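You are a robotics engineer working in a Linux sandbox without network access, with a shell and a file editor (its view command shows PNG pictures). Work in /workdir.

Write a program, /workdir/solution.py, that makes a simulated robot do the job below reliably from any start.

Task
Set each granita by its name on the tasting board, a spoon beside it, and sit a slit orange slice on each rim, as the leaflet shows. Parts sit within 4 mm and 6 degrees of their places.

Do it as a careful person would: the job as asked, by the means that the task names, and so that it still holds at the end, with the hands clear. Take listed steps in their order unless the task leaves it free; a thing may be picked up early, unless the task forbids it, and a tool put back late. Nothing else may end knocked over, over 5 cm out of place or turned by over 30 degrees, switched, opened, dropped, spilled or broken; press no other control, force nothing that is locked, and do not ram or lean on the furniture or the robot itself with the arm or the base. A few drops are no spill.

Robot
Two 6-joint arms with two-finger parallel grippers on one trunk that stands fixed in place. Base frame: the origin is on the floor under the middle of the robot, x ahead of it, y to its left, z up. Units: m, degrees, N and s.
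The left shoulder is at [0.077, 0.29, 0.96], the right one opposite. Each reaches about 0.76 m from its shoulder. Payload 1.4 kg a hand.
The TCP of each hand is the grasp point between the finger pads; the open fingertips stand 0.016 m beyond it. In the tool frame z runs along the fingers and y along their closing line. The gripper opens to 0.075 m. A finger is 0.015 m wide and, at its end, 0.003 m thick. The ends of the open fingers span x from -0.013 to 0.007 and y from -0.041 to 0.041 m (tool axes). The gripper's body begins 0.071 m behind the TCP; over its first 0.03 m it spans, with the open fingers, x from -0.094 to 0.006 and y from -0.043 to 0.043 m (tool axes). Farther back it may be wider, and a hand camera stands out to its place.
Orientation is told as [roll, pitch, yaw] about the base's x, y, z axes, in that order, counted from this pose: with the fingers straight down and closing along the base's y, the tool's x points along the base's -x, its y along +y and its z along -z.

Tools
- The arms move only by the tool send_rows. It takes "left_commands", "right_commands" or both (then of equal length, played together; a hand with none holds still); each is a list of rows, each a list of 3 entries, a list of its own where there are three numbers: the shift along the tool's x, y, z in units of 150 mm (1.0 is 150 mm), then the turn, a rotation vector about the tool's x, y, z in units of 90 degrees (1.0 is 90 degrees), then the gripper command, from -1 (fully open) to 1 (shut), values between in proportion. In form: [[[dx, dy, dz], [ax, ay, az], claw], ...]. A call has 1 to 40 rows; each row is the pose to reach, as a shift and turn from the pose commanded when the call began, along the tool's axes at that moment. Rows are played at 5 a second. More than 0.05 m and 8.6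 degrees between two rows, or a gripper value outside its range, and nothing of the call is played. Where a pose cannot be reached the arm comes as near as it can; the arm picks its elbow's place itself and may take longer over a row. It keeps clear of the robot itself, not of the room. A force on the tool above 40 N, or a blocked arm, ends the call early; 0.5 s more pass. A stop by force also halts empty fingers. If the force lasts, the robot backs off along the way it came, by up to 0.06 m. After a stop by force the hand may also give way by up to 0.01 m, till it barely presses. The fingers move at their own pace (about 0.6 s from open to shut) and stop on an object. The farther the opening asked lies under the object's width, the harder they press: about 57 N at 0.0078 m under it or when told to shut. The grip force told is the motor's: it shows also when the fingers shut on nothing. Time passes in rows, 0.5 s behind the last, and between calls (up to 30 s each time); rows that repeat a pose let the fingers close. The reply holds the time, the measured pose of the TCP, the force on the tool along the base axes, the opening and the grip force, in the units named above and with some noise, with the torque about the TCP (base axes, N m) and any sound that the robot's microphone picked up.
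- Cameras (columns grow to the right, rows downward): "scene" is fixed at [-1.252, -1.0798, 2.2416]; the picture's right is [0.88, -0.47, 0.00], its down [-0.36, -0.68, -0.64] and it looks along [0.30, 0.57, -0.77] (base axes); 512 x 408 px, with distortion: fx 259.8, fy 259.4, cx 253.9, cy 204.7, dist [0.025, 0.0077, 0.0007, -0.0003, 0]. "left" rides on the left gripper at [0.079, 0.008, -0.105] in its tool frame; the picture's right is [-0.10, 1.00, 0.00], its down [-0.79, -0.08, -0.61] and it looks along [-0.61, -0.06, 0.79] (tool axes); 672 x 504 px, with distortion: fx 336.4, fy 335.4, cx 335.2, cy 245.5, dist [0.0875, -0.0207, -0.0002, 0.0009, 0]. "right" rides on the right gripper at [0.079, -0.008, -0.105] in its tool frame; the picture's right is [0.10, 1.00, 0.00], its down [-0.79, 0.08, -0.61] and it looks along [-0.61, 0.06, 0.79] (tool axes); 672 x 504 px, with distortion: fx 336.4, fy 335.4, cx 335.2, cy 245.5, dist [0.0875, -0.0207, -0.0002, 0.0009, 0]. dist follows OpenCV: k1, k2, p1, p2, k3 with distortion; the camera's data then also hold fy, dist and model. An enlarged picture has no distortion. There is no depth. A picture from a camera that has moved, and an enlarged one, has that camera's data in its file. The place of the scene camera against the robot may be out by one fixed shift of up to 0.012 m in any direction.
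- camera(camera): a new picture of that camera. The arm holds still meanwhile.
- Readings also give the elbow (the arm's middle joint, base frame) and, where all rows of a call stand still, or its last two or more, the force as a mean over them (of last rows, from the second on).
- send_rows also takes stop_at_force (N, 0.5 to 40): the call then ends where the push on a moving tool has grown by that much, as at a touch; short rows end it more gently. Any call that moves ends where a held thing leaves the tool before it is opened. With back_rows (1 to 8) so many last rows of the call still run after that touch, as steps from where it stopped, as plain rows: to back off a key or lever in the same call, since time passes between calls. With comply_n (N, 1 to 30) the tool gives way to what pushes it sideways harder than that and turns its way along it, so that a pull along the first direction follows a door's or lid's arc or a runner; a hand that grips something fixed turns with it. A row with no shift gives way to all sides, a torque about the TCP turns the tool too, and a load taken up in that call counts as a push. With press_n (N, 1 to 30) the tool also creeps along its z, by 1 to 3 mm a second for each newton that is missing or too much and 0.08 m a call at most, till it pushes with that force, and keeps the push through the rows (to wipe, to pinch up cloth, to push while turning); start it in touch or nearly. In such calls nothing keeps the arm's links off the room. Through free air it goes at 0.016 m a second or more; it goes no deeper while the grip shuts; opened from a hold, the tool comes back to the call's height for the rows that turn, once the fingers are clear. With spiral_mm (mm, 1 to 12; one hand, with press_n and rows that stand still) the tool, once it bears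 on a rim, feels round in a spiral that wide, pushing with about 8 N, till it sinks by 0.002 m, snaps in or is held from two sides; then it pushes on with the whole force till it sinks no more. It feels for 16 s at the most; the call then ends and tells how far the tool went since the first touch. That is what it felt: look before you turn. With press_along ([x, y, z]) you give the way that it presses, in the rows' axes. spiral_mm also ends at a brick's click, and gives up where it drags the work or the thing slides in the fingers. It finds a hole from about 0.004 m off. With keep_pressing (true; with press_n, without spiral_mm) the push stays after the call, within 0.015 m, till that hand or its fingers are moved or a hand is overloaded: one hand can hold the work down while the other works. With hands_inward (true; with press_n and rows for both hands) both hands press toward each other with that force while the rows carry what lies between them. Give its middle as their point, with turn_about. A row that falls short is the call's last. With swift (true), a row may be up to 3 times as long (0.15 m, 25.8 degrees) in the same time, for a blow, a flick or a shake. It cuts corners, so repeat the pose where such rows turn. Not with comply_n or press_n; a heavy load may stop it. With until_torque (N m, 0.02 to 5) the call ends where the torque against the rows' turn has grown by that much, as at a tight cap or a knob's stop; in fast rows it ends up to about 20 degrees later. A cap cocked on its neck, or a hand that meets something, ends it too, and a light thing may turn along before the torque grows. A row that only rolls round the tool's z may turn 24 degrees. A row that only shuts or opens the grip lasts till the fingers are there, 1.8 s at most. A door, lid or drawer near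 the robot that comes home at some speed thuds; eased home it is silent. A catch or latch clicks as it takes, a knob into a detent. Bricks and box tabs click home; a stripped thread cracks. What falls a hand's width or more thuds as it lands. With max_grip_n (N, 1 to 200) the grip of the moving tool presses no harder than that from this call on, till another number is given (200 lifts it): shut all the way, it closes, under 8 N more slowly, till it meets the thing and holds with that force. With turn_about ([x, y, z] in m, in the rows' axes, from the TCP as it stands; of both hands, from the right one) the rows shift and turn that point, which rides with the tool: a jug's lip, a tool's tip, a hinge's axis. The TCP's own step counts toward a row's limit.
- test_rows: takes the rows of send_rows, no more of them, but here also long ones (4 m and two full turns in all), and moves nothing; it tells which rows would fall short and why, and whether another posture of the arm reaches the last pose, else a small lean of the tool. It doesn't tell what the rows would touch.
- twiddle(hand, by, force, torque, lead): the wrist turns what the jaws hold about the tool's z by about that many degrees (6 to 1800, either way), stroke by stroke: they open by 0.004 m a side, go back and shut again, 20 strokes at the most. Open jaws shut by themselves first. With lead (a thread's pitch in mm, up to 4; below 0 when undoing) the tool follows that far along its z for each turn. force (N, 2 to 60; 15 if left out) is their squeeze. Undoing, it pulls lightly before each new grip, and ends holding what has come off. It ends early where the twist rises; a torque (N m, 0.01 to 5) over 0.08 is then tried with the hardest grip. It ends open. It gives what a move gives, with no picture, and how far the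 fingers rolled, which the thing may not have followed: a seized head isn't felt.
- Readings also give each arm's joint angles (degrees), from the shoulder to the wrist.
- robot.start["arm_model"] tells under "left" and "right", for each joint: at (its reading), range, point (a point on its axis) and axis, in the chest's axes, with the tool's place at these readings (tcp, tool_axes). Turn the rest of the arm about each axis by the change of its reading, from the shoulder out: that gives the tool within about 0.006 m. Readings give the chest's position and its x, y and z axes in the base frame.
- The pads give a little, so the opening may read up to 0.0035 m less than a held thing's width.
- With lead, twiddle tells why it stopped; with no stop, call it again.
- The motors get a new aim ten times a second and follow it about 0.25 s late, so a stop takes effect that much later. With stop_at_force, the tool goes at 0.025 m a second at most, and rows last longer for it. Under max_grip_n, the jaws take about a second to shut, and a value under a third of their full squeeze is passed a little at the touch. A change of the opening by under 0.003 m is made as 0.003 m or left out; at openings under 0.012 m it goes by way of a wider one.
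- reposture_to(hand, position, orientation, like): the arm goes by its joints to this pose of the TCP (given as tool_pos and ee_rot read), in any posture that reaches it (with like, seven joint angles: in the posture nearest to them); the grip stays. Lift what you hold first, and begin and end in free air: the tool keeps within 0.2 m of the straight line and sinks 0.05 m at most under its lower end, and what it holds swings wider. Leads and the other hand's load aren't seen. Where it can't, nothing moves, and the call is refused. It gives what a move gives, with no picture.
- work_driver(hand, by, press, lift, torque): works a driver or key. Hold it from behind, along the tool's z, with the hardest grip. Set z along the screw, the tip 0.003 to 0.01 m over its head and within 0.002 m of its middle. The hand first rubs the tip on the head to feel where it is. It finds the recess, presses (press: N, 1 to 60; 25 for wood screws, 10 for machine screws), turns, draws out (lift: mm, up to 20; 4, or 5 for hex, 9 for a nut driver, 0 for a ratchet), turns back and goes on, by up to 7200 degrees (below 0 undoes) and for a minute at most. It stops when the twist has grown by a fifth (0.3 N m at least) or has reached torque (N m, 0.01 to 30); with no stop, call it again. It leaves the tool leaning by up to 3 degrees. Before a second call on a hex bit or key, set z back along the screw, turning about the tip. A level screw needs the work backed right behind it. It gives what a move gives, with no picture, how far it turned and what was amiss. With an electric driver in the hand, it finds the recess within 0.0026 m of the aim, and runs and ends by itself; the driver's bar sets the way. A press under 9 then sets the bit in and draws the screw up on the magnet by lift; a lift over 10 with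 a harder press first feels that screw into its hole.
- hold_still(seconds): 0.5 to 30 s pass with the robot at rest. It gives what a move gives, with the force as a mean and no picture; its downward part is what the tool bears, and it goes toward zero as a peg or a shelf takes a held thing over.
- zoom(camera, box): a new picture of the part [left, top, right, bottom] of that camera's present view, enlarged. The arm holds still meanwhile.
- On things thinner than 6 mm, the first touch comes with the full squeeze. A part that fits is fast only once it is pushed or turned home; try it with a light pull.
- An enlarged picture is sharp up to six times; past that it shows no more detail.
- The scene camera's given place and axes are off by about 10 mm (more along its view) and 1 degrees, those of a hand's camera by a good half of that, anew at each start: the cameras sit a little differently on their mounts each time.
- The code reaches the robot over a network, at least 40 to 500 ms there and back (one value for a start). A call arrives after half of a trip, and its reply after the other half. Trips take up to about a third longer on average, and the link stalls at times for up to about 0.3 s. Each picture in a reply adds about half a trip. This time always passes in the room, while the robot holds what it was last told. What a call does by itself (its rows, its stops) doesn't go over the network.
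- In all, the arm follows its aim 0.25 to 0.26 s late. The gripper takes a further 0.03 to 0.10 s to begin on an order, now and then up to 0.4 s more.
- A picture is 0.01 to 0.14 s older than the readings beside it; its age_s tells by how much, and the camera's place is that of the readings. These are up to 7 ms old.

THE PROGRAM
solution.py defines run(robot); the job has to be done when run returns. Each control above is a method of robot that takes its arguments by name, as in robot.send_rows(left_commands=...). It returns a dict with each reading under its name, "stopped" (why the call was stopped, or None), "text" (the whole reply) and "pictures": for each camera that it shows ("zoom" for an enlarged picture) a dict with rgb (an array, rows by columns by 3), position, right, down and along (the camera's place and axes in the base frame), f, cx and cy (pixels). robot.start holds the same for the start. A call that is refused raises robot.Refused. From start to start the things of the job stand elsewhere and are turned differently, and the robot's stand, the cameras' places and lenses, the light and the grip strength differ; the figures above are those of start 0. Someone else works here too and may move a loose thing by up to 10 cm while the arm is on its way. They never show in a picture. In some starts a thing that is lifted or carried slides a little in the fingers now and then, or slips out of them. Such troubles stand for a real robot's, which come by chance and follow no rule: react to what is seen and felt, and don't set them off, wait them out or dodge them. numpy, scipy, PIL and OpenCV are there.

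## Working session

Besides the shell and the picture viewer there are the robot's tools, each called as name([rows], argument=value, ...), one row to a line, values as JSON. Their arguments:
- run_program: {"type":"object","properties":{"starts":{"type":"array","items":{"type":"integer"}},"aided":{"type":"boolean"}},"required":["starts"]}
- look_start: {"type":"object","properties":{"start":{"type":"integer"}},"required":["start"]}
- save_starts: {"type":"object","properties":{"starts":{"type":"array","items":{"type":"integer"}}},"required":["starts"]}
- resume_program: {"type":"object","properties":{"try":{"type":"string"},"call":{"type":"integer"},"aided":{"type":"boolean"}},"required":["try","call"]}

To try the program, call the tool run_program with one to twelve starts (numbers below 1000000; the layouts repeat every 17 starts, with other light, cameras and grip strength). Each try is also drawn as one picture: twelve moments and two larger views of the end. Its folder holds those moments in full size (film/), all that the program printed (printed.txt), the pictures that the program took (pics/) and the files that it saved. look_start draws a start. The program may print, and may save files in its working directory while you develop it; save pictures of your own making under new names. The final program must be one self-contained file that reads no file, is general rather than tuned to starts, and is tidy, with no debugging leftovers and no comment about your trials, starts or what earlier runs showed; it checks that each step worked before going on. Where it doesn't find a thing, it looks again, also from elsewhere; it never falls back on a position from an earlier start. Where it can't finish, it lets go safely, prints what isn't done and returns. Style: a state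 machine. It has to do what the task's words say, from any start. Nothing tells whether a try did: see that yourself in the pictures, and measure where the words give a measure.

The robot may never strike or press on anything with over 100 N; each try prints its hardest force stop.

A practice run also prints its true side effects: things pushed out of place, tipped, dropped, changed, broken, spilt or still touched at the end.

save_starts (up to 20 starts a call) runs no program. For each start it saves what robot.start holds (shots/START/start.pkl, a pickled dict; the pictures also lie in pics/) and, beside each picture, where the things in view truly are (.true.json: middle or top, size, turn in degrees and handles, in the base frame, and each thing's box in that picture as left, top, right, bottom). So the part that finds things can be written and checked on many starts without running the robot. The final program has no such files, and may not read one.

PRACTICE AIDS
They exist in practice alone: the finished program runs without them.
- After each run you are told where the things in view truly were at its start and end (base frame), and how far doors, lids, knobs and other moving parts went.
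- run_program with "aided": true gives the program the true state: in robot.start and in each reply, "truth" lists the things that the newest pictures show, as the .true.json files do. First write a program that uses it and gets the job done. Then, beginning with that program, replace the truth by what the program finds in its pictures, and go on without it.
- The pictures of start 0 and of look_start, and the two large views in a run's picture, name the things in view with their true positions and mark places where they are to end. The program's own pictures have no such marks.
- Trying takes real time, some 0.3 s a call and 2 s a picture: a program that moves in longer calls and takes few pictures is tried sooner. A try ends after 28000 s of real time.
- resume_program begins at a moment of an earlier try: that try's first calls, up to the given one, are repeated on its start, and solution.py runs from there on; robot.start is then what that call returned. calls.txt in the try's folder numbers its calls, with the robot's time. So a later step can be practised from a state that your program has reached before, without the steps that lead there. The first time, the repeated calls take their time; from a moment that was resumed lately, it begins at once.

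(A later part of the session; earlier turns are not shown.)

run_program(starts=[223,224,225,226,227,228,229,230,231,232,233,234])

```text
start 223: the program ran to its end; ended at 1823 s after 836 calls; force stops 0; side effects: none; picture: runs/036_start223/film.png
truly, at the start (base frame, m): tasting board middle [0.629, -0.065, 0.759], turned -89.0 degrees; tasting spoon middle [0.436, -0.143, 0.76], turned -150.0 degrees; passion fruit granita middle [0.441, -0.434, 0.803], turned -144.0 degrees; slit orange slice middle [0.51, 0.158, 0.781], turned 87.0 degrees; tasting spoon middle [0.465, -0.203, 0.768], turned 179.0 degrees; raspberry granita middle [0.708, 0.282, 0.803], turned -126.0 degrees; slit orange slice middle [0.508, 0.122, 0.781], turned 87.0 degrees; tasting spoon middle [0.464, -0.243, 0.768], turned 179.0 degrees; mint granita middle [0.672, -0.492, 0.803], turned -120.0 degrees; slit orange slice middle [0.507, 0.086, 0.781], turned 87.0 degrees; tasting spoon middle [0.463, -0.283, 0.768], turned 179.0 degrees; coffee granita middle [0.515, 0.349, 0.803], turned 162.0 degrees; garnish rail middle [0.508, 0.106, 0.767], turned -93.0 degrees; spoon rest middle [0.464, -0.223, 0.757], turned -91.0 degrees
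truly, at the end (base frame, m): tasting board middle [0.629, -0.065, 0.759], turned -89.0 degrees; tasting spoon middle [0.631, -0.271, 0.768], turned -178.0 degrees; passion fruit granita middle [0.644, 0.135, 0.817], turned -63.0 degrees; slit orange slice middle [0.649, -0.061, 0.847], turned -89.0 degrees; tasting spoon middle [0.628, -0.039, 0.768], turned -179.0 degrees; raspberry granita middle [0.644, 0.018, 0.817], turned -151.0 degrees; slit orange slice middle [0.644, 0.055, 0.847], turned -83.0 degrees; tasting spoon middle [0.63, -0.154, 0.768], turned -179.0 degrees; mint granita middle [0.648, -0.098, 0.817], turned -97.0 degrees; slit orange slice middle [0.642, 0.172, 0.847], turned -86.0 degrees; tasting spoon middle [0.627, 0.077, 0.768], turned -179.0 degrees; coffee granita middle [0.648, -0.216, 0.817], turned 95.0 degrees; slit orange slice middle [0.651, -0.179, 0.847], turned -93.0 degrees; spoon rest middle [0.466, -0.226, 0.757], turned -91.0 degrees; garnish rail middle [0.508, 0.106, 0.767], turned -92.0 degrees
truly, parts that move: gift box right inner wall turns from 90 (shut) to 0 (open) degrees: -0 at the start, -0 to -0 on the way, -0 at the end
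The tasting board is set.

start 224: the program ran to its end; ended at 2390 s after 1063 calls; force stops 0; side effects: none; picture: runs/036_start224/film.png
truly, at the start (base frame, m): tasting board middle [0.688, -0.113, 0.759], turned -87.0 degrees; tasting spoon middle [0.508, -0.145, 0.768], turned -171.0 degrees; passion fruit granita middle [0.484, -0.463, 0.803], turned -99.0 degrees; slit orange slice middle [0.486, 0.036, 0.781], turned 86.0 degrees; tasting spoon middle [0.515, -0.185, 0.768], turned -171.0 degrees; raspberry granita middle [0.656, 0.213, 0.803], turned -109.0 degrees; tasting spoon middle [0.522, -0.224, 0.768], turned -171.0 degrees; mint granita middle [0.712, -0.48, 0.803], turned -134.0 degrees; slit orange slice middle [0.482, -0.036, 0.781], turned 86.0 degrees; tasting spoon middle [0.559, -0.388, 0.754], turned -93.0 degrees; coffee granita middle [0.53, 0.223, 0.803], turned 63.0 degrees; slit orange slice middle [0.48, -0.072, 0.781], turned 86.0 degrees; garnish rail middle [0.483, -0.016, 0.767], turned -94.0 degrees; spoon rest middle [0.518, -0.205, 0.757], turned -81.0 degrees
truly, at the end (base frame, m): tasting board middle [0.688, -0.113, 0.759], turned -87.0 degrees; tasting spoon middle [0.682, 0.028, 0.768], turned -176.0 degrees; passion fruit granita middle [0.695, 0.086, 0.817], turned -36.0 degrees; slit orange slice middle [0.694, 0.123, 0.847], turned -89.0 degrees; tasting spoon middle [0.693, -0.203, 0.768], turned -177.0 degrees; raspberry granita middle [0.702, -0.029, 0.817], turned -145.0 degrees; slit orange slice middle [0.699, 0.008, 0.847], turned -92.0 degrees; tasting spoon middle [0.686, -0.086, 0.768], turned -177.0 degrees; mint granita middle [0.706, -0.146, 0.817], turned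 -96.0 degrees; slit orange slice middle [0.704, -0.11, 0.847], turned -89.0 degrees; tasting spoon middle [0.7, -0.319, 0.768], turned -177.0 degrees; coffee granita middle [0.712, -0.263, 0.817], turned 7.0 degrees; slit orange slice middle [0.709, -0.226, 0.847], turned -92.0 degrees; spoon rest middle [0.518, -0.205, 0.757], turned -81.0 degrees
truly, parts that move: gift box right inner wall turns from 90 (shut) to 0 (open) degrees: -0 at the start, -0 to -0 on the way, -0 at the end; gift box right wall top turns from 90 (shut) to 0 (open) degrees: -0 at the start, -0 to -0 on the way, -0 at the end; gift box right front ear turns from 90 (shut) to 0 (open) degrees: -0 at the start, -0 to -0 on the way, -0 at the end; gift box right lid wing turns from 90 (shut) to 0 (open) degrees: 0 at the start, 0 to 0 on the way, 0 at the end; gift box right outer wall turns from 90 (shut) to 0 (open) degrees: -0 at the start, -0 to -0 on the way, -0 at the end; gift box right back ear turns from 90 (shut) to 0 (open) degrees: 0 at the start, 0 to 0 on the way, 0 at the end
Setback: the right arm was stopped in row 9 (right hand): the held thing left the tool; the commanded pose is now the measured one
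Setback: the right arm was stopped in row 4 (right hand): the held thing left the tool; the commanded pose is now the measured one
The tasting board is set.

start 225: the program ran to its end; ended at 1859 s after 815 calls; force stops 0; side effects: none; picture: runs/036_start225/film.png
truly, at the start (base frame, m): tasting board middle [0.64, -0.105, 0.759], turned -90.0 degrees; tasting spoon middle [0.477, -0.155, 0.768], turned 169.0 degrees; passion fruit granita middle [0.47, -0.471, 0.803], turned -171.0 degrees; slit orange slice middle [0.472, 0.075, 0.781], turned 85.0 degrees; tasting spoon middle [0.469, -0.195, 0.768], turned 169.0 degrees; raspberry granita middle [0.615, 0.251, 0.803], turned -95.0 degrees; slit orange slice middle [0.469, 0.039, 0.781], turned 85.0 degrees; tasting spoon middle [0.462, -0.234, 0.768], turned 169.0 degrees; mint granita middle [0.69, -0.437, 0.803], turned 147.0 degrees; tasting spoon middle [0.455, -0.273, 0.768], turned 169.0 degrees; coffee granita middle [0.475, 0.252, 0.803], turned 73.0 degrees; slit orange slice middle [0.462, -0.033, 0.781], turned 85.0 degrees; garnish rail middle [0.467, 0.022, 0.767], turned -95.0 degrees; orange slice middle [0.47, -0.732, 0.767], turned -90.0 degrees; spoon rest middle [0.466, -0.214, 0.757], turned -101.0 degrees; orange slice middle [0.47, -0.797, 0.767], turned -50.0 degrees
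truly, at the end (base frame, m): tasting board middle [0.64, -0.105, 0.759], turned -90.0 degrees; tasting spoon middle [0.641, 0.038, 0.768], turned 180.0 degrees; passion fruit granita middle [0.658, 0.092, 0.817], turned -135.0 degrees; slit orange slice middle [0.658, 0.129, 0.847], turned -95.0 degrees; tasting spoon middle [0.641, -0.193, 0.768], turned -180.0 degrees; raspberry granita middle [0.658, -0.024, 0.817], turned -104.0 degrees; slit orange slice middle [0.659, -0.102, 0.847], turned -94.0 degrees; tasting spoon middle [0.641, -0.31, 0.768], turned 180.0 degrees; mint granita middle [0.657, -0.139, 0.817], turned -176.0 degrees; slit orange slice middle [0.66, 0.013, 0.847], turned -96.0 degrees; tasting spoon middle [0.642, -0.077, 0.768], turned 180.0 degrees; coffee granita middle [0.657, -0.254, 0.817], turned 27.0 degrees; slit orange slice middle [0.659, -0.217, 0.847], turned -86.0 degrees; spoon rest middle [0.466, -0.214, 0.757], turned -101.0 degrees; garnish rail middle [0.468, 0.022, 0.767], turned -96.0 degrees
truly, parts that move: gift box right inner wall turns from 90 (shut) to 0 (open) degrees: -0 at the start, -0 to -0 on the way, -0 at the end
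The tasting board is set.

start 226: the program ran to its end; ended at 2115 s after 916 calls; force stops 0; side effects: none; picture: runs/036_start226/film.png
truly, at the start (base frame, m): tasting board middle [0.643, -0.163, 0.759], turned -89.0 degrees; tasting spoon middle [0.454, -0.211, 0.768], turned -170.0 degrees; passion fruit granita middle [0.455, -0.469, 0.803], turned -58.0 degrees; slit orange slice middle [0.47, 0.013, 0.781], turned 106.0 degrees; tasting spoon middle [0.461, -0.251, 0.768], turned -170.0 degrees; raspberry granita middle [0.741, 0.226, 0.803], turned -13.0 degrees; slit orange slice middle [0.48, -0.022, 0.781], turned 106.0 degrees; tasting spoon middle [0.468, -0.29, 0.768], turned -170.0 degrees; mint granita middle [0.57, -0.481, 0.803], turned 166.0 degrees; slit orange slice middle [0.49, -0.056, 0.781], turned 106.0 degrees; tasting spoon middle [0.477, -0.348, 0.76], turned 162.0 degrees; coffee granita middle [0.6, 0.226, 0.803], turned -147.0 degrees; slit orange slice middle [0.5, -0.091, 0.781], turned 106.0 degrees; spoon rest middle [0.464, -0.27, 0.757], turned -80.0 degrees; garnish rail middle [0.485, -0.037, 0.767], turned -74.0 degrees
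truly, at the end (base frame, m): tasting board middle [0.643, -0.163, 0.759], turned -89.0 degrees; tasting spoon middle [0.642, -0.138, 0.768], turned -179.0 degrees; passion fruit granita middle [0.657, 0.036, 0.817], turned 4.0 degrees; slit orange slice middle [0.657, 0.073, 0.847], turned -93.0 degrees; tasting spoon middle [0.646, -0.37, 0.768], turned -179.0 degrees; raspberry granita middle [0.66, -0.082, 0.817], turned -54.0 degrees; slit orange slice middle [0.662, -0.045, 0.847], turned -92.0 degrees; tasting spoon middle [0.644, -0.254, 0.768], turned -179.0 degrees; mint granita middle [0.661, -0.196, 0.817], turned -121.0 degrees; slit orange slice middle [0.662, -0.276, 0.847], turned -95.0 degrees; tasting spoon middle [0.641, -0.021, 0.768], turned -179.0 degrees; coffee granita middle [0.663, -0.312, 0.817], turned 153.0 degrees; slit orange slice middle [0.66, -0.159, 0.847], turned -84.0 degrees; spoon rest middle [0.464, -0.27, 0.757], turned -80.0 degrees; garnish rail middle [0.484, -0.037, 0.767], turned -74.0 degrees; label middle [0.531, 0.525, 0.826], turned -90.0 degrees
truly, parts that move: gift box right inner wall turns from 90 (shut) to 0 (open) degrees: -0 at the start, -0 to -0 on the way, -0 at the end; gift box right outer wall turns from 90 (shut) to 0 (open) degrees: -0 at the start, -0 to -0 on the way, -0 at the end; gift box right front ear turns from 90 (shut) to 0 (open) degrees: -0 at the start, -0 to -0 on the way, -0 at the end
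Setback: a glass is not where it was expected
The tasting board is set.

start 227: the program ran to its end; ended at 1805 s after 765 calls; force stops 0; side effects: none; picture: runs/036_start227/film.png
truly, at the start (base frame, m): tasting board middle [0.643, -0.071, 0.759], turned -89.0 degrees; tasting spoon middle [0.47, -0.101, 0.768], turned 176.0 degrees; passion fruit granita middle [0.456, -0.367, 0.803], turned -124.0 degrees; slit orange slice middle [0.52, 0.08, 0.781], turned 69.0 degrees; tasting spoon middle [0.468, -0.141, 0.768], turned 176.0 degrees; raspberry granita middle [0.686, 0.345, 0.803], turned 79.0 degrees; slit orange slice middle [0.507, 0.046, 0.781], turned 69.0 degrees; tasting spoon middle [0.465, -0.18, 0.768], turned 176.0 degrees; mint granita middle [0.575, -0.404, 0.803], turned -87.0 degrees; slit orange slice middle [0.495, 0.012, 0.781], turned 69.0 degrees; tasting spoon middle [0.426, -0.229, 0.762], turned -172.0 degrees; coffee granita middle [0.472, 0.265, 0.803], turned 19.0 degrees; slit orange slice middle [0.482, -0.021, 0.781], turned 69.0 degrees; garnish rail middle [0.502, 0.031, 0.767], turned -111.0 degrees; spoon rest middle [0.466, -0.161, 0.757], turned -94.0 degrees; orange slice middle [0.47, -0.732, 0.767], turned -90.0 degrees
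truly, at the end (base frame, m): tasting board middle [0.643, -0.071, 0.759], turned -89.0 degrees; tasting spoon middle [0.641, 0.073, 0.768], turned -179.0 degrees; passion fruit granita middle [0.657, 0.128, 0.817], turned -57.0 degrees; slit orange slice middle [0.661, -0.069, 0.847], turned -97.0 degrees; tasting spoon middle [0.645, -0.278, 0.768], turned -179.0 degrees; raspberry granita middle [0.659, 0.012, 0.817], turned 57.0 degrees; slit orange slice middle [0.657, 0.048, 0.847], turned -85.0 degrees; tasting spoon middle [0.644, -0.161, 0.768], turned -179.0 degrees; mint granita middle [0.66, -0.105, 0.817], turned -59.0 degrees; slit orange slice middle [0.656, 0.165, 0.847], turned -94.0 degrees; tasting spoon middle [0.642, -0.046, 0.768], turned -180.0 degrees; coffee granita middle [0.662, -0.22, 0.817], turned -37.0 degrees; slit orange slice middle [0.662, -0.183, 0.847], turned -89.0 degrees; spoon rest middle [0.466, -0.16, 0.757], turned -94.0 degrees; garnish rail middle [0.502, 0.031, 0.767], turned -111.0 degrees
truly, parts that move: gift box right inner wall turns from 90 (shut) to 0 (open) degrees: -0 at the start, -0 to -0 on the way, -0 at the end; gift box right wall top turns from 90 (shut) to 0 (open) degrees: -0 at the start, -0 to -0 on the way, -0 at the end; gift box right outer wall turns from 90 (shut) to 0 (open) degrees: -0 at the start, -0 to -0 on the way, -0 at the end
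The tasting board is set.

start 228: the program ran to its end; ended at 2150 s after 907 calls; force stops 0; side effects: none; picture: runs/036_start228/film.png
truly, at the start (base frame, m): tasting board middle [0.645, -0.056, 0.759], turned -90.0 degrees; tasting spoon middle [0.487, -0.043, 0.754], turned 174.0 degrees; passion fruit granita middle [0.523, -0.365, 0.803], turned -101.0 degrees; slit orange slice middle [0.446, 0.134, 0.781], turned 115.0 degrees; tasting spoon middle [0.475, -0.159, 0.768], turned 164.0 degrees; raspberry granita middle [0.759, 0.31, 0.803], turned 14.0 degrees; slit orange slice middle [0.462, 0.101, 0.781], turned 115.0 degrees; tasting spoon middle [0.464, -0.197, 0.768], turned 164.0 degrees; mint granita middle [0.767, -0.402, 0.803], turned -146.0 degrees; slit orange slice middle [0.477, 0.069, 0.781], turned 115.0 degrees; tasting spoon middle [0.453, -0.236, 0.768], turned 164.0 degrees; coffee granita middle [0.589, 0.284, 0.803], turned 133.0 degrees; slit orange slice middle [0.492, 0.036, 0.781], turned 115.0 degrees; garnish rail middle [0.468, 0.087, 0.767], turned -65.0 degrees; spoon rest middle [0.469, -0.178, 0.757], turned -106.0 degrees; orange slice middle [0.47, -0.733, 0.767], turned -90.0 degrees
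truly, at the end (base frame, m): tasting board middle [0.644, -0.056, 0.759], turned -90.0 degrees; tasting spoon middle [0.644, 0.085, 0.768], turned -180.0 degrees; passion fruit granita middle [0.661, 0.143, 0.817], turned -38.0 degrees; slit orange slice middle [0.665, -0.054, 0.847], turned -92.0 degrees; tasting spoon middle [0.643, -0.028, 0.768], turned -180.0 degrees; raspberry granita middle [0.661, 0.026, 0.817], turned 0.0 degrees; slit orange slice middle [0.661, 0.18, 0.847], turned -90.0 degrees; tasting spoon middle [0.645, -0.263, 0.768], turned -180.0 degrees; mint granita middle [0.663, -0.091, 0.817], turned -99.0 degrees; slit orange slice middle [0.661, 0.062, 0.847], turned -83.0 degrees; tasting spoon middle [0.644, -0.145, 0.768], turned -180.0 degrees; coffee granita middle [0.662, -0.206, 0.817], turned 68.0 degrees; slit orange slice middle [0.663, -0.169, 0.847], turned -90.0 degrees; spoon rest middle [0.469, -0.178, 0.757], turned -106.0 degrees; garnish rail middle [0.468, 0.087, 0.767], turned -65.0 degrees
truly, parts that move: gift box right inner wall turns from 90 (shut) to 0 (open) degrees: -0 at the start, -0 to -0 on the way, -0 at the end; gift box right wall top turns from 90 (shut) to 0 (open) degrees: -0 at the start, -0 to -0 on the way, -0 at the end; gift box right outer wall turns from 90 (shut) to 0 (open) degrees: -0 at the start, -0 to -0 on the way, -0 at the end; gift box right back ear turns from 90 (shut) to 0 (open) degrees: 0 at the start, 0 to 0 on the way, 0 at the end; gift box right front ear turns from 90 (shut) to 0 (open) degrees: -0 at the start, -0 to -0 on the way, -0 at the end
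The tasting board is set.

start 229: the program ran to its end; ended at 1800 s after 861 calls; force stops 0; side effects: none; picture: runs/036_start229/film.png
truly, at the start (base frame, m): tasting board middle [0.648, -0.105, 0.759], turned -89.0 degrees; tasting spoon middle [0.469, -0.16, 0.768], turned 179.0 degrees; passion fruit granita middle [0.52, -0.45, 0.803], turned 9.0 degrees; slit orange slice middle [0.521, 0.097, 0.781], turned 54.0 degrees; tasting spoon middle [0.468, -0.2, 0.768], turned 179.0 degrees; raspberry granita middle [0.606, 0.283, 0.803], turned 49.0 degrees; slit orange slice middle [0.5, 0.068, 0.781], turned 54.0 degrees; tasting spoon middle [0.468, -0.24, 0.768], turned 179.0 degrees; mint granita middle [0.657, -0.427, 0.803], turned -83.0 degrees; slit orange slice middle [0.478, 0.039, 0.781], turned 54.0 degrees; tasting spoon middle [0.467, -0.279, 0.768], turned 179.0 degrees; coffee granita middle [0.46, 0.233, 0.803], turned 125.0 degrees; slit orange slice middle [0.457, 0.009, 0.781], turned 54.0 degrees; garnish rail middle [0.49, 0.054, 0.767], turned -126.0 degrees; spoon rest middle [0.468, -0.22, 0.757], turned -91.0 degrees; orange slice middle [0.47, -0.733, 0.767], turned -90.0 degrees
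truly, at the end (base frame, m): tasting board middle [0.648, -0.105, 0.759], turned -89.0 degrees; tasting spoon middle [0.646, 0.037, 0.768], turned -174.0 degrees; passion fruit granita middle [0.66, 0.093, 0.817], turned 47.0 degrees; slit orange slice middle [0.657, 0.13, 0.847], turned -80.0 degrees; tasting spoon middle [0.654, -0.311, 0.768], turned -179.0 degrees; raspberry granita middle [0.665, -0.023, 0.817], turned 8.0 degrees; slit orange slice middle [0.665, 0.014, 0.847], turned -90.0 degrees; tasting spoon middle [0.651, -0.196, 0.768], turned -178.0 degrees; mint granita middle [0.665, -0.139, 0.817], turned -63.0 degrees; slit orange slice middle [0.665, -0.102, 0.847], turned -85.0 degrees; tasting spoon middle [0.647, -0.08, 0.768], turned -179.0 degrees; coffee granita middle [0.668, -0.255, 0.817], turned 83.0 degrees; slit orange slice middle [0.667, -0.218, 0.847], turned -90.0 degrees; spoon rest middle [0.468, -0.22, 0.757], turned -91.0 degrees; garnish rail middle [0.49, 0.054, 0.767], turned -126.0 degrees
truly, parts that move: gift box right inner wall turns from 90 (shut) to 0 (open) degrees: -0 at the start, -0 to -0 on the way, -0 at the end; gift box right wall top turns from 90 (shut) to 0 (open) degrees: -0 at the start, -0 to -0 on the way, -0 at the end
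Setback: the right arm was stopped in row 9 (right hand): the held thing left the tool; the commanded pose is now the measured one
The tasting board is set.

start 230: the program ran to its end; ended at 1999 s after 894 calls; force stops 0; side effects: none; picture: runs/036_start230/film.png
truly, at the start (base frame, m): tasting board middle [0.638, -0.062, 0.759], turned -88.0 degrees; tasting spoon middle [0.437, -0.11, 0.763], turned 30.0 degrees; passion fruit granita middle [0.512, -0.44, 0.803], turned 17.0 degrees; slit orange slice middle [0.484, 0.074, 0.781], turned 91.0 degrees; tasting spoon middle [0.456, -0.169, 0.768], turned -174.0 degrees; raspberry granita middle [0.72, 0.285, 0.803], turned -81.0 degrees; slit orange slice middle [0.484, 0.038, 0.781], turned 91.0 degrees; tasting spoon middle [0.46, -0.208, 0.768], turned -174.0 degrees; mint granita middle [0.748, -0.407, 0.803], turned 40.0 degrees; slit orange slice middle [0.485, 0.002, 0.781], turned 91.0 degrees; tasting spoon middle [0.465, -0.248, 0.768], turned -174.0 degrees; coffee granita middle [0.513, 0.283, 0.803], turned -133.0 degrees; slit orange slice middle [0.485, -0.034, 0.781], turned 91.0 degrees; spoon rest middle [0.458, -0.189, 0.757], turned -84.0 degrees; garnish rail middle [0.484, 0.021, 0.767], turned -89.0 degrees
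truly, at the end (base frame, m): tasting board middle [0.638, -0.062, 0.759], turned -88.0 degrees; tasting spoon middle [0.633, 0.08, 0.768], turned -179.0 degrees; passion fruit granita middle [0.65, 0.137, 0.817], turned 68.0 degrees; slit orange slice middle [0.647, 0.174, 0.847], turned -90.0 degrees; tasting spoon middle [0.644, -0.268, 0.768], turned -178.0 degrees; raspberry granita middle [0.653, 0.021, 0.817], turned -102.0 degrees; slit orange slice middle [0.657, -0.059, 0.847], turned -91.0 degrees; tasting spoon middle [0.642, -0.152, 0.768], turned -178.0 degrees; mint granita middle [0.656, -0.096, 0.817], turned 82.0 degrees; slit orange slice middle [0.652, 0.058, 0.847], turned -95.0 degrees; tasting spoon middle [0.636, -0.036, 0.768], turned -178.0 degrees; coffee granita middle [0.659, -0.211, 0.817], turned 155.0 degrees; slit orange slice middle [0.661, -0.175, 0.847], turned -93.0 degrees; spoon rest middle [0.458, -0.188, 0.757], turned -84.0 degrees; garnish rail middle [0.484, 0.021, 0.767], turned -89.0 degrees
truly, parts that move: gift box right inner wall turns from 90 (shut) to 0 (open) degrees: -0 at the start, -0 to -0 on the way, -0 at the end; gift box right outer wall turns from 90 (shut) to 0 (open) degrees: -0 at the start, -0 to -0 on the way, -0 at the end
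The tasting board is set.

start 231: the program ran to its end; ended at 2099 s after 969 calls; force stops 0; side effects: none; picture: runs/036_start231/film.png
truly, at the start (base frame, m): tasting board middle [0.692, 0.011, 0.759], turned -90.0 degrees; tasting spoon middle [0.507, -0.056, 0.758], turned 128.0 degrees; passion fruit granita middle [0.502, -0.44, 0.803], turned 50.0 degrees; slit orange slice middle [0.531, 0.145, 0.781], turned 66.0 degrees; tasting spoon middle [0.512, -0.125, 0.768], turned 171.0 degrees; raspberry granita middle [0.7, 0.361, 0.803], turned -96.0 degrees; slit orange slice middle [0.517, 0.112, 0.781], turned 66.0 degrees; tasting spoon middle [0.505, -0.164, 0.768], turned 171.0 degrees; mint granita middle [0.733, -0.311, 0.803], turned -7.0 degrees; slit orange slice middle [0.503, 0.079, 0.781], turned 66.0 degrees; tasting spoon middle [0.499, -0.204, 0.768], turned 171.0 degrees; coffee granita middle [0.6, 0.367, 0.803], turned 3.0 degrees; slit orange slice middle [0.488, 0.046, 0.781], turned 66.0 degrees; garnish rail middle [0.51, 0.097, 0.767], turned -114.0 degrees; orange slice middle [0.52, -0.683, 0.767], turned -90.0 degrees; spoon rest middle [0.508, -0.145, 0.757], turned -99.0 degrees
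truly, at the end (base frame, m): tasting board middle [0.692, 0.011, 0.759], turned -90.0 degrees; tasting spoon middle [0.693, 0.153, 0.768], turned 180.0 degrees; passion fruit granita middle [0.71, 0.209, 0.817], turned 116.0 degrees; slit orange slice middle [0.711, 0.246, 0.847], turned -86.0 degrees; tasting spoon middle [0.694, 0.038, 0.768], turned 179.0 degrees; raspberry granita middle [0.71, 0.093, 0.817], turned -154.0 degrees; slit orange slice middle [0.709, 0.13, 0.847], turned -86.0 degrees; tasting spoon middle [0.692, -0.196, 0.768], turned 179.0 degrees; mint granita middle [0.709, -0.023, 0.817], turned 28.0 degrees; slit orange slice middle [0.71, 0.014, 0.847], turned -85.0 degrees; tasting spoon middle [0.693, -0.079, 0.768], turned 180.0 degrees; coffee granita middle [0.709, -0.138, 0.817], turned -72.0 degrees; slit orange slice middle [0.712, -0.101, 0.847], turned -95.0 degrees; spoon rest middle [0.508, -0.145, 0.757], turned -99.0 degrees; garnish rail middle [0.51, 0.097, 0.767], turned -114.0 degrees
truly, parts that move: gift box right inner wall turns from 90 (shut) to 0 (open) degrees: -0 at the start, -0 to -0 on the way, -0 at the end; gift box right wall top turns from 90 (shut) to 0 (open) degrees: -0 at the start, -0 to -0 on the way, -0 at the end; gift box right outer wall turns from 90 (shut) to 0 (open) degrees: -0 at the start, -0 to -0 on the way, -0 at the end; gift box right front ear turns from 90 (shut) to 0 (open) degrees: -0 at the start, -0 to -0 on the way, -0 at the end
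Setback: the right arm was stopped in row 4 (right hand): the arm was blocked; the commanded pose is now the measured one
The tasting board is set.

start 232: the program ran to its end; ended at 2291 s after 1070 calls; force stops 0; side effects: none; picture: runs/036_start232/film.png
truly, at the start (base frame, m): tasting board middle [0.687, -0.001, 0.759], turned -90.0 degrees; tasting spoon middle [0.504, -0.121, 0.759], turned -14.0 degrees; passion fruit granita middle [0.489, -0.38, 0.803], turned -21.0 degrees; slit orange slice middle [0.505, 0.137, 0.781], turned 108.0 degrees; tasting spoon middle [0.53, -0.188, 0.768], turned 178.0 degrees; raspberry granita middle [0.787, 0.33, 0.803], turned 171.0 degrees; slit orange slice middle [0.516, 0.102, 0.781], turned 108.0 degrees; tasting spoon middle [0.529, -0.228, 0.768], turned 178.0 degrees; mint granita middle [0.706, -0.336, 0.803], turned 152.0 degrees; slit orange slice middle [0.527, 0.068, 0.781], turned 108.0 degrees; tasting spoon middle [0.527, -0.268, 0.768], turned 178.0 degrees; coffee granita middle [0.609, 0.308, 0.803], turned -87.0 degrees; slit orange slice middle [0.538, 0.034, 0.781], turned 108.0 degrees; garnish rail middle [0.521, 0.087, 0.767], turned -72.0 degrees; orange slice middle [0.52, -0.683, 0.767], turned -90.0 degrees; spoon rest middle [0.529, -0.208, 0.757], turned -92.0 degrees
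truly, at the end (base frame, m): tasting board middle [0.687, -0.001, 0.759], turned -90.0 degrees; tasting spoon middle [0.689, 0.139, 0.768], turned -180.0 degrees; passion fruit granita middle [0.702, 0.197, 0.817], turned 48.0 degrees; slit orange slice middle [0.703, 0.117, 0.847], turned -85.0 degrees; tasting spoon middle [0.686, 0.023, 0.768], turned 179.0 degrees; raspberry granita middle [0.703, 0.081, 0.817], turned 147.0 degrees; slit orange slice middle [0.705, 0.002, 0.847], turned -84.0 degrees; tasting spoon middle [0.688, -0.208, 0.768], turned -180.0 degrees; mint granita middle [0.705, -0.035, 0.817], turned -165.0 degrees; slit orange slice middle [0.703, 0.234, 0.847], turned -94.0 degrees; tasting spoon middle [0.686, -0.093, 0.768], turned 180.0 degrees; coffee granita middle [0.707, -0.152, 0.817], turned -131.0 degrees; slit orange slice middle [0.707, -0.115, 0.847], turned -94.0 degrees; spoon rest middle [0.53, -0.208, 0.757], turned -92.0 degrees; garnish rail middle [0.521, 0.087, 0.767], turned -72.0 degrees
truly, parts that move: gift box right inner wall turns from 90 (shut) to 0 (open) degrees: -0 at the start, -0 to -0 on the way, -0 at the end; gift box right outer wall turns from 90 (shut) to 0 (open) degrees: -0 at the start, -0 to -0 on the way, -0 at the end; gift box right front ear turns from 90 (shut) to 0 (open) degrees: -0 at the start, -0 to -0 on the way, -0 at the end; gift box right back ear turns from 90 (shut) to 0 (open) degrees: 0 at the start, 0 to 0 on the way, 0 at the end; gift box right wall top turns from 90 (shut) to 0 (open) degrees: -0 at the start, -0 to -0 on the way, -0 at the end
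Setback: the left arm was stopped in row 8 (left hand): the held thing left the tool; the commanded pose is now the measured one
The tasting board is set.

start 233: the program ran to its end; ended at 1802 s after 827 calls; force stops 0; side effects: none; picture: runs/036_start233/film.png
truly, at the start (base frame, m): tasting board middle [0.63, -0.07, 0.759], turned -90.0 degrees; tasting spoon middle [0.447, -0.11, 0.768], turned 179.0 degrees; passion fruit granita middle [0.492, -0.421, 0.803], turned -140.0 degrees; slit orange slice middle [0.464, 0.061, 0.781], turned 88.0 degrees; tasting spoon middle [0.446, -0.15, 0.768], turned 179.0 degrees; raspberry granita middle [0.647, 0.231, 0.803], turned 2.0 degrees; tasting spoon middle [0.446, -0.19, 0.768], turned 179.0 degrees; mint granita middle [0.666, -0.392, 0.803], turned -5.0 degrees; slit orange slice middle [0.461, -0.011, 0.781], turned 88.0 degrees; tasting spoon middle [0.471, -0.323, 0.754], turned 5.0 degrees; coffee granita middle [0.482, 0.228, 0.803], turned -92.0 degrees; slit orange slice middle [0.459, -0.047, 0.781], turned 88.0 degrees; garnish rail middle [0.461, 0.009, 0.767], turned -92.0 degrees; orange slice middle [0.47, -0.733, 0.767], turned -90.0 degrees; spoon rest middle [0.446, -0.17, 0.757], turned -91.0 degrees; orange slice middle [0.47, -0.797, 0.767], turned -50.0 degrees
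truly, at the end (base frame, m): tasting board middle [0.63, -0.07, 0.759], turned -90.0 degrees; tasting spoon middle [0.63, -0.045, 0.768], turned 180.0 degrees; passion fruit granita middle [0.647, 0.129, 0.817], turned -76.0 degrees; slit orange slice middle [0.646, -0.067, 0.847], turned -90.0 degrees; tasting spoon middle [0.63, -0.276, 0.768], turned -180.0 degrees; raspberry granita middle [0.647, 0.012, 0.817], turned -31.0 degrees; slit orange slice middle [0.649, 0.049, 0.847], turned -100.0 degrees; tasting spoon middle [0.629, -0.16, 0.768], turned 180.0 degrees; mint granita middle [0.646, -0.104, 0.817], turned 8.0 degrees; slit orange slice middle [0.647, 0.166, 0.847], turned -84.0 degrees; tasting spoon middle [0.631, 0.071, 0.768], turned -180.0 degrees; coffee granita middle [0.646, -0.22, 0.817], turned -118.0 degrees; slit orange slice middle [0.648, -0.183, 0.847], turned -96.0 degrees; spoon rest middle [0.446, -0.17, 0.757], turned -91.0 degrees; garnish rail middle [0.462, 0.009, 0.767], turned -92.0 degrees
truly, parts that move: gift box right inner wall turns from 90 (shut) to 0 (open) degrees: -0 at the start, -0 to -0 on the way, -0 at the end
The tasting board is set.

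start 234: the program ran to its end; ended at 1715 s after 815 calls; force stops 0; side effects: none; picture: runs/036_start234/film.png
truly, at the start (base frame, m): tasting board middle [0.636, -0.057, 0.759], turned -89.0 degrees; tasting spoon middle [0.474, -0.154, 0.768], turned 174.0 degrees; passion fruit granita middle [0.442, -0.389, 0.803], turned -28.0 degrees; slit orange slice middle [0.486, 0.1, 0.781], turned 105.0 degrees; tasting spoon middle [0.47, -0.194, 0.768], turned 174.0 degrees; raspberry granita middle [0.749, 0.267, 0.803], turned 141.0 degrees; slit orange slice middle [0.496, 0.065, 0.781], turned 105.0 degrees; tasting spoon middle [0.466, -0.234, 0.768], turned 174.0 degrees; mint granita middle [0.568, -0.511, 0.803], turned 129.0 degrees; slit orange slice middle [0.505, 0.03, 0.781], turned 105.0 degrees; tasting spoon middle [0.463, -0.274, 0.768], turned 174.0 degrees; coffee granita middle [0.456, 0.266, 0.803], turned -9.0 degrees; slit orange slice middle [0.514, -0.005, 0.781], turned 105.0 degrees; garnish rail middle [0.5, 0.049, 0.767], turned -75.0 degrees; spoon rest middle [0.468, -0.214, 0.757], turned -96.0 degrees; orange slice middle [0.47, -0.733, 0.767], turned -90.0 degrees
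truly, at the end (base frame, m): tasting board middle [0.636, -0.058, 0.759], turned -89.0 degrees; tasting spoon middle [0.634, 0.085, 0.768], turned -179.0 degrees; passion fruit granita middle [0.649, 0.142, 0.817], turned 62.0 degrees; slit orange slice middle [0.654, -0.055, 0.847], turned -94.0 degrees; tasting spoon middle [0.637, -0.148, 0.768], turned -179.0 degrees; raspberry granita middle [0.651, 0.026, 0.817], turned 109.0 degrees; slit orange slice middle [0.652, 0.063, 0.847], turned -93.0 degrees; tasting spoon middle [0.641, -0.264, 0.768], turned -179.0 degrees; mint granita middle [0.654, -0.092, 0.817], turned -176.0 degrees; slit orange slice middle [0.652, 0.178, 0.847], turned -96.0 degrees; tasting spoon middle [0.636, -0.031, 0.768], turned -178.0 degrees; coffee granita middle [0.656, -0.207, 0.817], turned -68.0 degrees; slit orange slice middle [0.656, -0.17, 0.847], turned -90.0 degrees; spoon rest middle [0.468, -0.214, 0.757], turned -96.0 degrees; garnish rail middle [0.5, 0.049, 0.767], turned -75.0 degrees
truly, parts that move: gift box right inner wall turns from 90 (shut) to 0 (open) degrees: -0 at the start, -0 to -0 on the way, -0 at the end
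Setback: the right arm was stopped in row 4 (right hand): the arm was blocked; the commanded pose is now the measured one
The tasting board is set.
```

```bash
cd /workdir; cat dev/ends.py; head -3 dev/e035.txt; cat > dev/e036.txt <<'E'
223|629 -65 -89|644 135 644 18 648 -98 648 -216|631 -271 628 -39 630 -154 627 77|649 -61 644 55 642 172 651 -179
224|688 -113 -87|695 86 702 -29 706 -146 712 -263|682 28 693 -203 686 -86 700 -319|694 123 699 8 704 -110 709 -226
225|640 -105 -90|658 92 658 -24 657 -139 657 -254|641 38 641 -193 641 -310 642 -77|658 129 659 -102 660 13 659 -217
226|643 -163 -89|657 36 660 -82 661 -196 663 -312|642 -138 646 -370 644 -254 641 -21|657 73 662 -45 662 -276 660 -159
227|643 -71 -89|657 128 659 12 660 -105 662 -220|641 73 645 -278 644 -161 642 -46|661 -69 657 48 656 165 662 -183
228|644 -56 -90|661 143 661 26 663 -91 662 -206|644 85 643 -28 645 -263 644 -145|665 -54 661 180 661 62 663 -169
229|648 -105 -89|660 93 665 -23 665 -139 668 -255|646 37 654 -311 651 -196 647 -80|657 130 665 14 665 -102 667 -218
230|638 -62 -88|650 137 653 21 656 -96 659 -211|633 80 644 -268 642 -152 636 -36|647 174 657 -59 652 58 661 -175
231|692 11 -90|710 209 710 93 709 -23 709 -138|693 153 694 38 692 -196 693 -79|711 246 709 130 710 14 712 -101
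232|687 -1 -90|702 197 703 81 705 -35 707 -152|689 139 686 23 688 -208 686 -93|703 117 705 2 703 234 707 -115
233|630 -70 -90|647 129 647 12 646 -104 646 -220|630 -45 630 -276 629 -160 631 71|646 -67 649 49 647 166 648 -183
234|636 -58 -89|649 142 651 26 654 -92 656 -207|634 85 637 -148 641 -264 636 -31|654 -55 652 63 652 178 656 -170
E
python3 dev/ends.py dev/e036.txt
```

```text
import numpy as np,sys
np.set_printoptions(precision=1,suppress=True)
# start | board x y yaw | glasses | spoons | slices   (mm, copied from the reported true end places)
for l in open(sys.argv[1]):
    s,b,*parts=[np.array(p.split(),float) for p in l.split('|')]; parts=[p.reshape(-1,2)-b[:2] for p in parts]
    def errs(yaw):
        a=np.radians(yaw); R=np.array([[np.cos(a),-np.sin(a)],[np.sin(a),np.cos(a)]])
        return [np.linalg.norm((p@R)[:,None]-[(n[0]+116*k,n[1]) for k in range(4)],axis=2).min(axis=1) for p,n in zip(parts,((-198,18),(-142,0),(-234.6,18)))]
    y=min(b[2]+np.arange(-.5,.51,.02),key=lambda y:sum(w*np.sum(e**2) for w,e in zip((3,1),errs(y))))
    e=errs(y); print(int(s[0]),'yaw%.2f'%y,*e,'max %.1f'%max(x.max() for x in e))
203|638 -62 -89|653 136 655 22 655 -95 657 -212|636 81 635 -36 640 -152 640 -266|652 173 655 59 656 -58 658 -175
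212|648 -105 -89|660 94 663 -23 665 -139 668 -254|645 36 646 -78 649 -195 652 -312|659 131 661 14 666 -102 669 -217
213|638 -62 -88|650 138 653 21 656 -95 660 -210|633 79 638 -35 640 -152 644 -267|649 174 651 58 655 -59 659 -173
223 yaw-89.18 [1.8 2.  0.9 1.7] [0.9 0.6 1.  0. ] [2.3 1.7 2.7 2.5] max 2.7
224 yaw-87.12 [1.1 1.2 1.7 1.9] [1.4 0.5 1.2 1.7] [0.8 1.9 1.9 2.8] max 2.8
225 yaw-90.10 [1.  1.  0.9 1.3] [1.3 2.3 1.7 2.8] [0.7 1.1 1.9 1.9] max 2.8
226 yaw-89.06 [1.  1.3 0.9 0.8] [1.1 1.1 1.1 0.3] [1.1 3.1 0.9 1.5] max 3.1
227 yaw-89.16 [1.3 1.1 1.5 1.4] [2.  1.4 0.3 1.2] [0.9 2.3 1.9 1.3] max 2.3
228 yaw-89.76 [0.9 0.7 1.4 0.6] [1.2 2.2 1.  1.1] [3.1 1.3 0.8 0.6] max 3.1
229 yaw-88.70 [1.5 0.9 1.8 1.5] [1.2 1.3 1.4 1.1] [3.7 1.7 0.9 1.6] max 3.7
230 yaw-88.36 [0.7 0.8 1.1 1.4] [0.9 0.1 1.4 1.3] [2.5 1.1 1.1 1.8] max 2.5
231 yaw-90.12 [0.4 0.2 0.9 1.2] [0.7 2.2 1.1 1.2] [0.7 1.3 0.4 2.7] max 2.7
232 yaw-89.50 [1.3 1.3 0.3 1.4] [3.8 2.1 1.3 2.7] [1.2 0.2 0.3 1.3] max 3.8
233 yaw-90.08 [1.6 1.1 2.  1.8] [1.  0.3 0.9 1.3] [2.  0.9 1.9 0.5] max 2.0
234 yaw-88.74 [1.8 2.  0.8 1.4] [1.5 1.  0.5 1.2] [0.1 2.1 3.3 1.1] max 3.3
```

View /workdir/runs/036_start229/film.png

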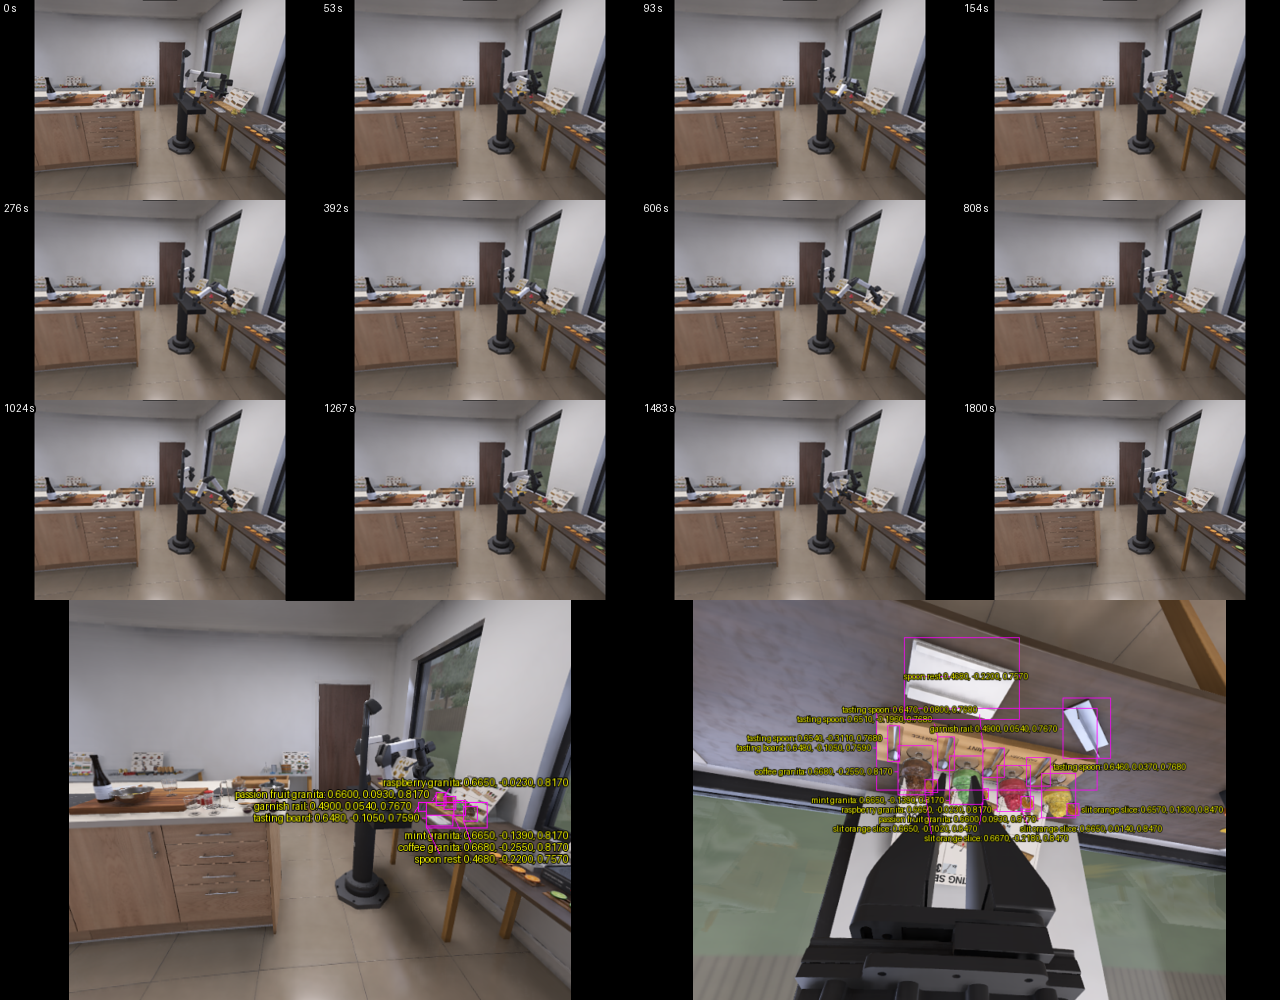

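```bash
cd /workdir; cat dev/pv.py; for s in 224 229 231 232 234; do echo == $s; grep -n -i "stop\|left the\|block" runs/036_start$s/calls.txt | head -5; done; head -5 runs/036_start229/calls.txt; ls runs/036_start229; ls runs/036_start229/pics | wc -l; ls runs/036_start229/pics | tail -50
```

```text
import sys,glob,json,cv2,numpy as np,os
# pv.py RUN cols scale n n n ...   |  pv.py RUN list from to
d='/workdir/runs/'+sys.argv[1]+'/pics/'; F={int(os.path.basename(f).split('_')[0]):f for f in glob.glob(d+'*.png')}
if sys.argv[2]=='list':
    o=[]
    for n in sorted(F):
        if int(sys.argv[3])<=n<=int(sys.argv[4]):
            j=json.load(open(F[n][:-3]+'json')); a=j['along']; o.append('%d%s(%.2f,%.2f)'%(n,'W' if abs(a[1])>.8 else F[n].split('_')[-1][0],*j['position'][:2]))
    print(*o)
else:
    cols,sc=int(sys.argv[2]),float(sys.argv[3]); ims=[]
    for n in map(int,sys.argv[4:]):
        im=cv2.resize(cv2.imread(F[n])[::-1,::-1],(int(672*sc),int(504*sc)),interpolation=cv2.INTER_AREA); cv2.putText(im,str(n),(5,22),0,.7,(255,255,0),2); ims.append(im)
    while len(ims)%cols: ims.append(ims[0]*0)
    cv2.imwrite('/workdir/m.png',np.vstack([np.hstack(ims[i:i+cols]) for i in range(0,len(ims),cols)]))
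== 224
== 229
== 231
== 232
== 234
1 1.4 s reposture_to
2 2.5 s reposture_to
3 5.5 s send_rows
4 5.5 s camera
5 8.3 s send_rows
calls.txt
film
film.png
pics
printed.txt
solution.py
468
844_zoom.json
844_zoom.png
849_zoom.json
849_zoom.png
852_zoom.json
852_zoom.png
857_zoom.json
857_zoom.png
867_zoom.json
867_zoom.png
870_zoom.json
870_zoom.png
874_zoom.json
874_zoom.png
889_zoom.json
889_zoom.png
893_zoom.json
893_zoom.png
896_left.json
896_left.png
897_zoom.json
897_zoom.png
899_left.json
899_left.png
900_zoom.json
900_zoom.png
902_left.json
902_left.png
903_zoom.json
903_zoom.png
905_left.json
905_left.png
906_zoom.json
906_zoom.png
910_right.json
910_right.png
911_zoom.json
911_zoom.png
914_right.json
914_right.png
915_zoom.json
915_zoom.png
917_right.json
917_right.png
918_zoom.json
918_zoom.png
920_right.json
920_right.png
921_zoom.json
921_zoom.png
```

```bash
cd /workdir; python3 dev/pv.py 036_start229 list 80 930; python3 dev/pv.py 036_start229 4 0.72 897 900 903 906 911 915 918 921
```

```text
80r(0.33,-0.15) 83r(0.32,-0.31) 85r(0.36,-0.46) 88r(0.50,-0.56) 90r(0.57,-0.50) 92r(0.62,-0.48) 99l(0.55,0.11) 101l(0.44,-0.13) 103l(0.42,0.02) 106l(0.37,0.20) 108l(0.34,0.30) 110l(0.47,0.38) 113l(0.55,0.28) 115l(0.63,0.31) 120r(0.38,-0.28) 122r(0.39,-0.23) 125r(0.37,-0.17) 127z(0.41,-0.45) 130z(0.39,-0.33) 133z(0.53,-0.46) 137z(0.49,-0.34) 139z(0.39,-0.29) 141z(0.31,-0.20) 146z(0.33,-0.25) 152z(0.33,-0.25) 157r(0.51,-0.21) 167r(0.57,-0.28) 168z(0.57,-0.28) 171r(0.50,-0.16) 172z(0.50,-0.16) 175z(0.39,-0.33) 177z(0.33,-0.20) 181z(0.33,-0.29) 189z(0.33,-0.29) 194r(0.51,-0.09) 204r(0.58,-0.14) 205z(0.58,-0.14) 208r(0.49,-0.09) 209z(0.49,-0.09) 212r(0.58,-0.14) 213z(0.58,-0.14) 217r(0.49,-0.09) 218z(0.49,-0.09) 222z(0.51,-0.09) 231z(0.51,-0.10) 234r(0.51,-0.09) 246r(0.58,-0.14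) 247z(0.58,-0.14) 250r(0.49,-0.09) 251z(0.49,-0.09) 254z(0.38,-0.14) 258W(0.42,-0.01) 263z(0.32,-0.15) 274z(0.32,-0.15) 277l(0.50,0.04) 285l(0.56,0.01) 286z(0.56,0.01) 289l(0.52,0.14) 290z(0.52,0.14) 294z(0.41,-0.27) 296z(0.32,-0.16) 301z(0.33,-0.21) 307z(0.33,-0.21) 311r(0.52,-0.33) 319r(0.55,-0.37) 320z(0.55,-0.37) 323r(0.51,-0.24) 324z(0.51,-0.24) 327z(0.43,0.10) 331z(0.30,0.13) 334z(0.50,0.25) 336z(0.42,0.32) 340z(0.54,-0.45) 344z(0.49,-0.34) 346z(0.40,-0.45) 348z(0.40,-0.33) 352z(0.38,-0.44) 360z(0.39,-0.44) 366r(0.55,0.01) 385l(0.52,0.09) 386z(0.52,0.09) 389l(0.52,0.22) 390z(0.52,0.22) 397z(0.43,0.12) 400z(0.30,0.13) 404W(0.38,0.12) 418l(0.27,0.12) 420l(0.24,0.23) 422l(0.27,0.35) 425l(0.53,0.05) 427l(0.45,-0.09) 429l(0.39,-0.06) 432l(0.42,0.20) 434l(0.39,0.33) 436l(0.46,0.33) 439l(0.57,0.26) 441l(0.63,0.34) 448r(0.56,-0.22) 450r(0.40,-0.08) 452r(0.39,-0.18) 454r(0.31,-0.30) 456r(0.38,-0.50) 458r(0.52,-0.62) 460r(0.58,-0.47) 462r(0.60,-0.45) 465z(0.55,-0.46) 468z(0.49,-0.34) 471z(0.50,0.25) 473z(0.42,0.33) 478z(0.41,0.13) 481z(0.28,0.14) 485z(0.39,0.11) 497z(0.38,0.11) 502r(0.54,-0.30) 514r(0.57,-0.31) 515z(0.57,-0.31) 518r(0.48,-0.21) 519z(0.48,-0.21) 521z(0.52,-0.46) 524z(0.49,-0.34) 528z(0.51,-0.44) 537z(0.52,-0.44) 544r(0.54,-0.21) 556r(0.57,-0.20) 557z(0.57,-0.20) 560r(0.47,-0.15) 561z(0.47,-0.15) 565z(0.50,0.25) 567z(0.42,0.33) 571z(0.47,0.27) 578z(0.47,0.27) 582l(0.55,0.05) 600l(0.53,-0.02) 601z(0.53,-0.02) 604l(0.52,0.11) 605z(0.52,0.11) 607z(0.45,0.16) 610z(0.40,-0.03) 615z(0.41,0.18) 627W(0.60,0.25) 629z(0.39,-0.03) 631z(0.39,-0.03) 635z(0.39,-0.03) 638z(0.39,-0.03) 640z(0.39,-0.03) 644z(0.39,-0.03) 647z(0.39,-0.03) 656z(0.59,0.21) 660z(0.48,0.08) 664z(0.52,0.04) 674z(0.60,0.21) 677z(0.48,0.12) 680z(0.38,0.05) 683z(0.34,-0.12) 688z(0.34,0.08) 704z(0.55,-0.13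) 708W(0.72,0.07) 713W(0.72,0.07) 716W(0.72,0.07) 718W(0.72,0.07) 728z(0.56,-0.15) 732z(0.52,-0.36) 736W(0.56,-0.36) 746z(0.60,-0.28) 749z(0.49,-0.22) 753z(0.43,0.13) 756z(0.38,-0.06) 761z(0.39,0.15) 774W(0.59,0.14) 776z(0.39,-0.15) 778z(0.39,-0.14) 780z(0.39,-0.14) 785z(0.39,-0.14) 793z(0.58,0.11) 797z(0.48,-0.04) 802z(0.54,-0.09) 815z(0.63,-0.12) 819z(0.49,0.00) 823z(0.41,0.10) 826z(0.33,-0.06) 830z(0.37,0.12) 842z(0.54,-0.02) 844z(0.38,-0.27) 849z(0.38,-0.27) 852z(0.38,-0.27) 857z(0.38,-0.27) 867z(0.56,-0.07) 870z(0.52,-0.24) 874W(0.57,-0.25) 889z(0.62,-0.18) 893z(0.49,-0.11) 896l(0.51,0.05) 897z(0.51,0.05) 899l(0.50,0.13) 900z(0.50,0.13) 902l(0.50,-0.07) 903z(0.50,-0.07) 905l(0.53,0.01) 906z(0.53,0.01) 910r(0.53,-0.22) 911z(0.53,-0.22) 914r(0.51,-0.11) 915z(0.51,-0.11) 917r(0.49,-0.31) 918z(0.49,-0.31) 920r(0.51,-0.22) 921z(0.51,-0.22)
```

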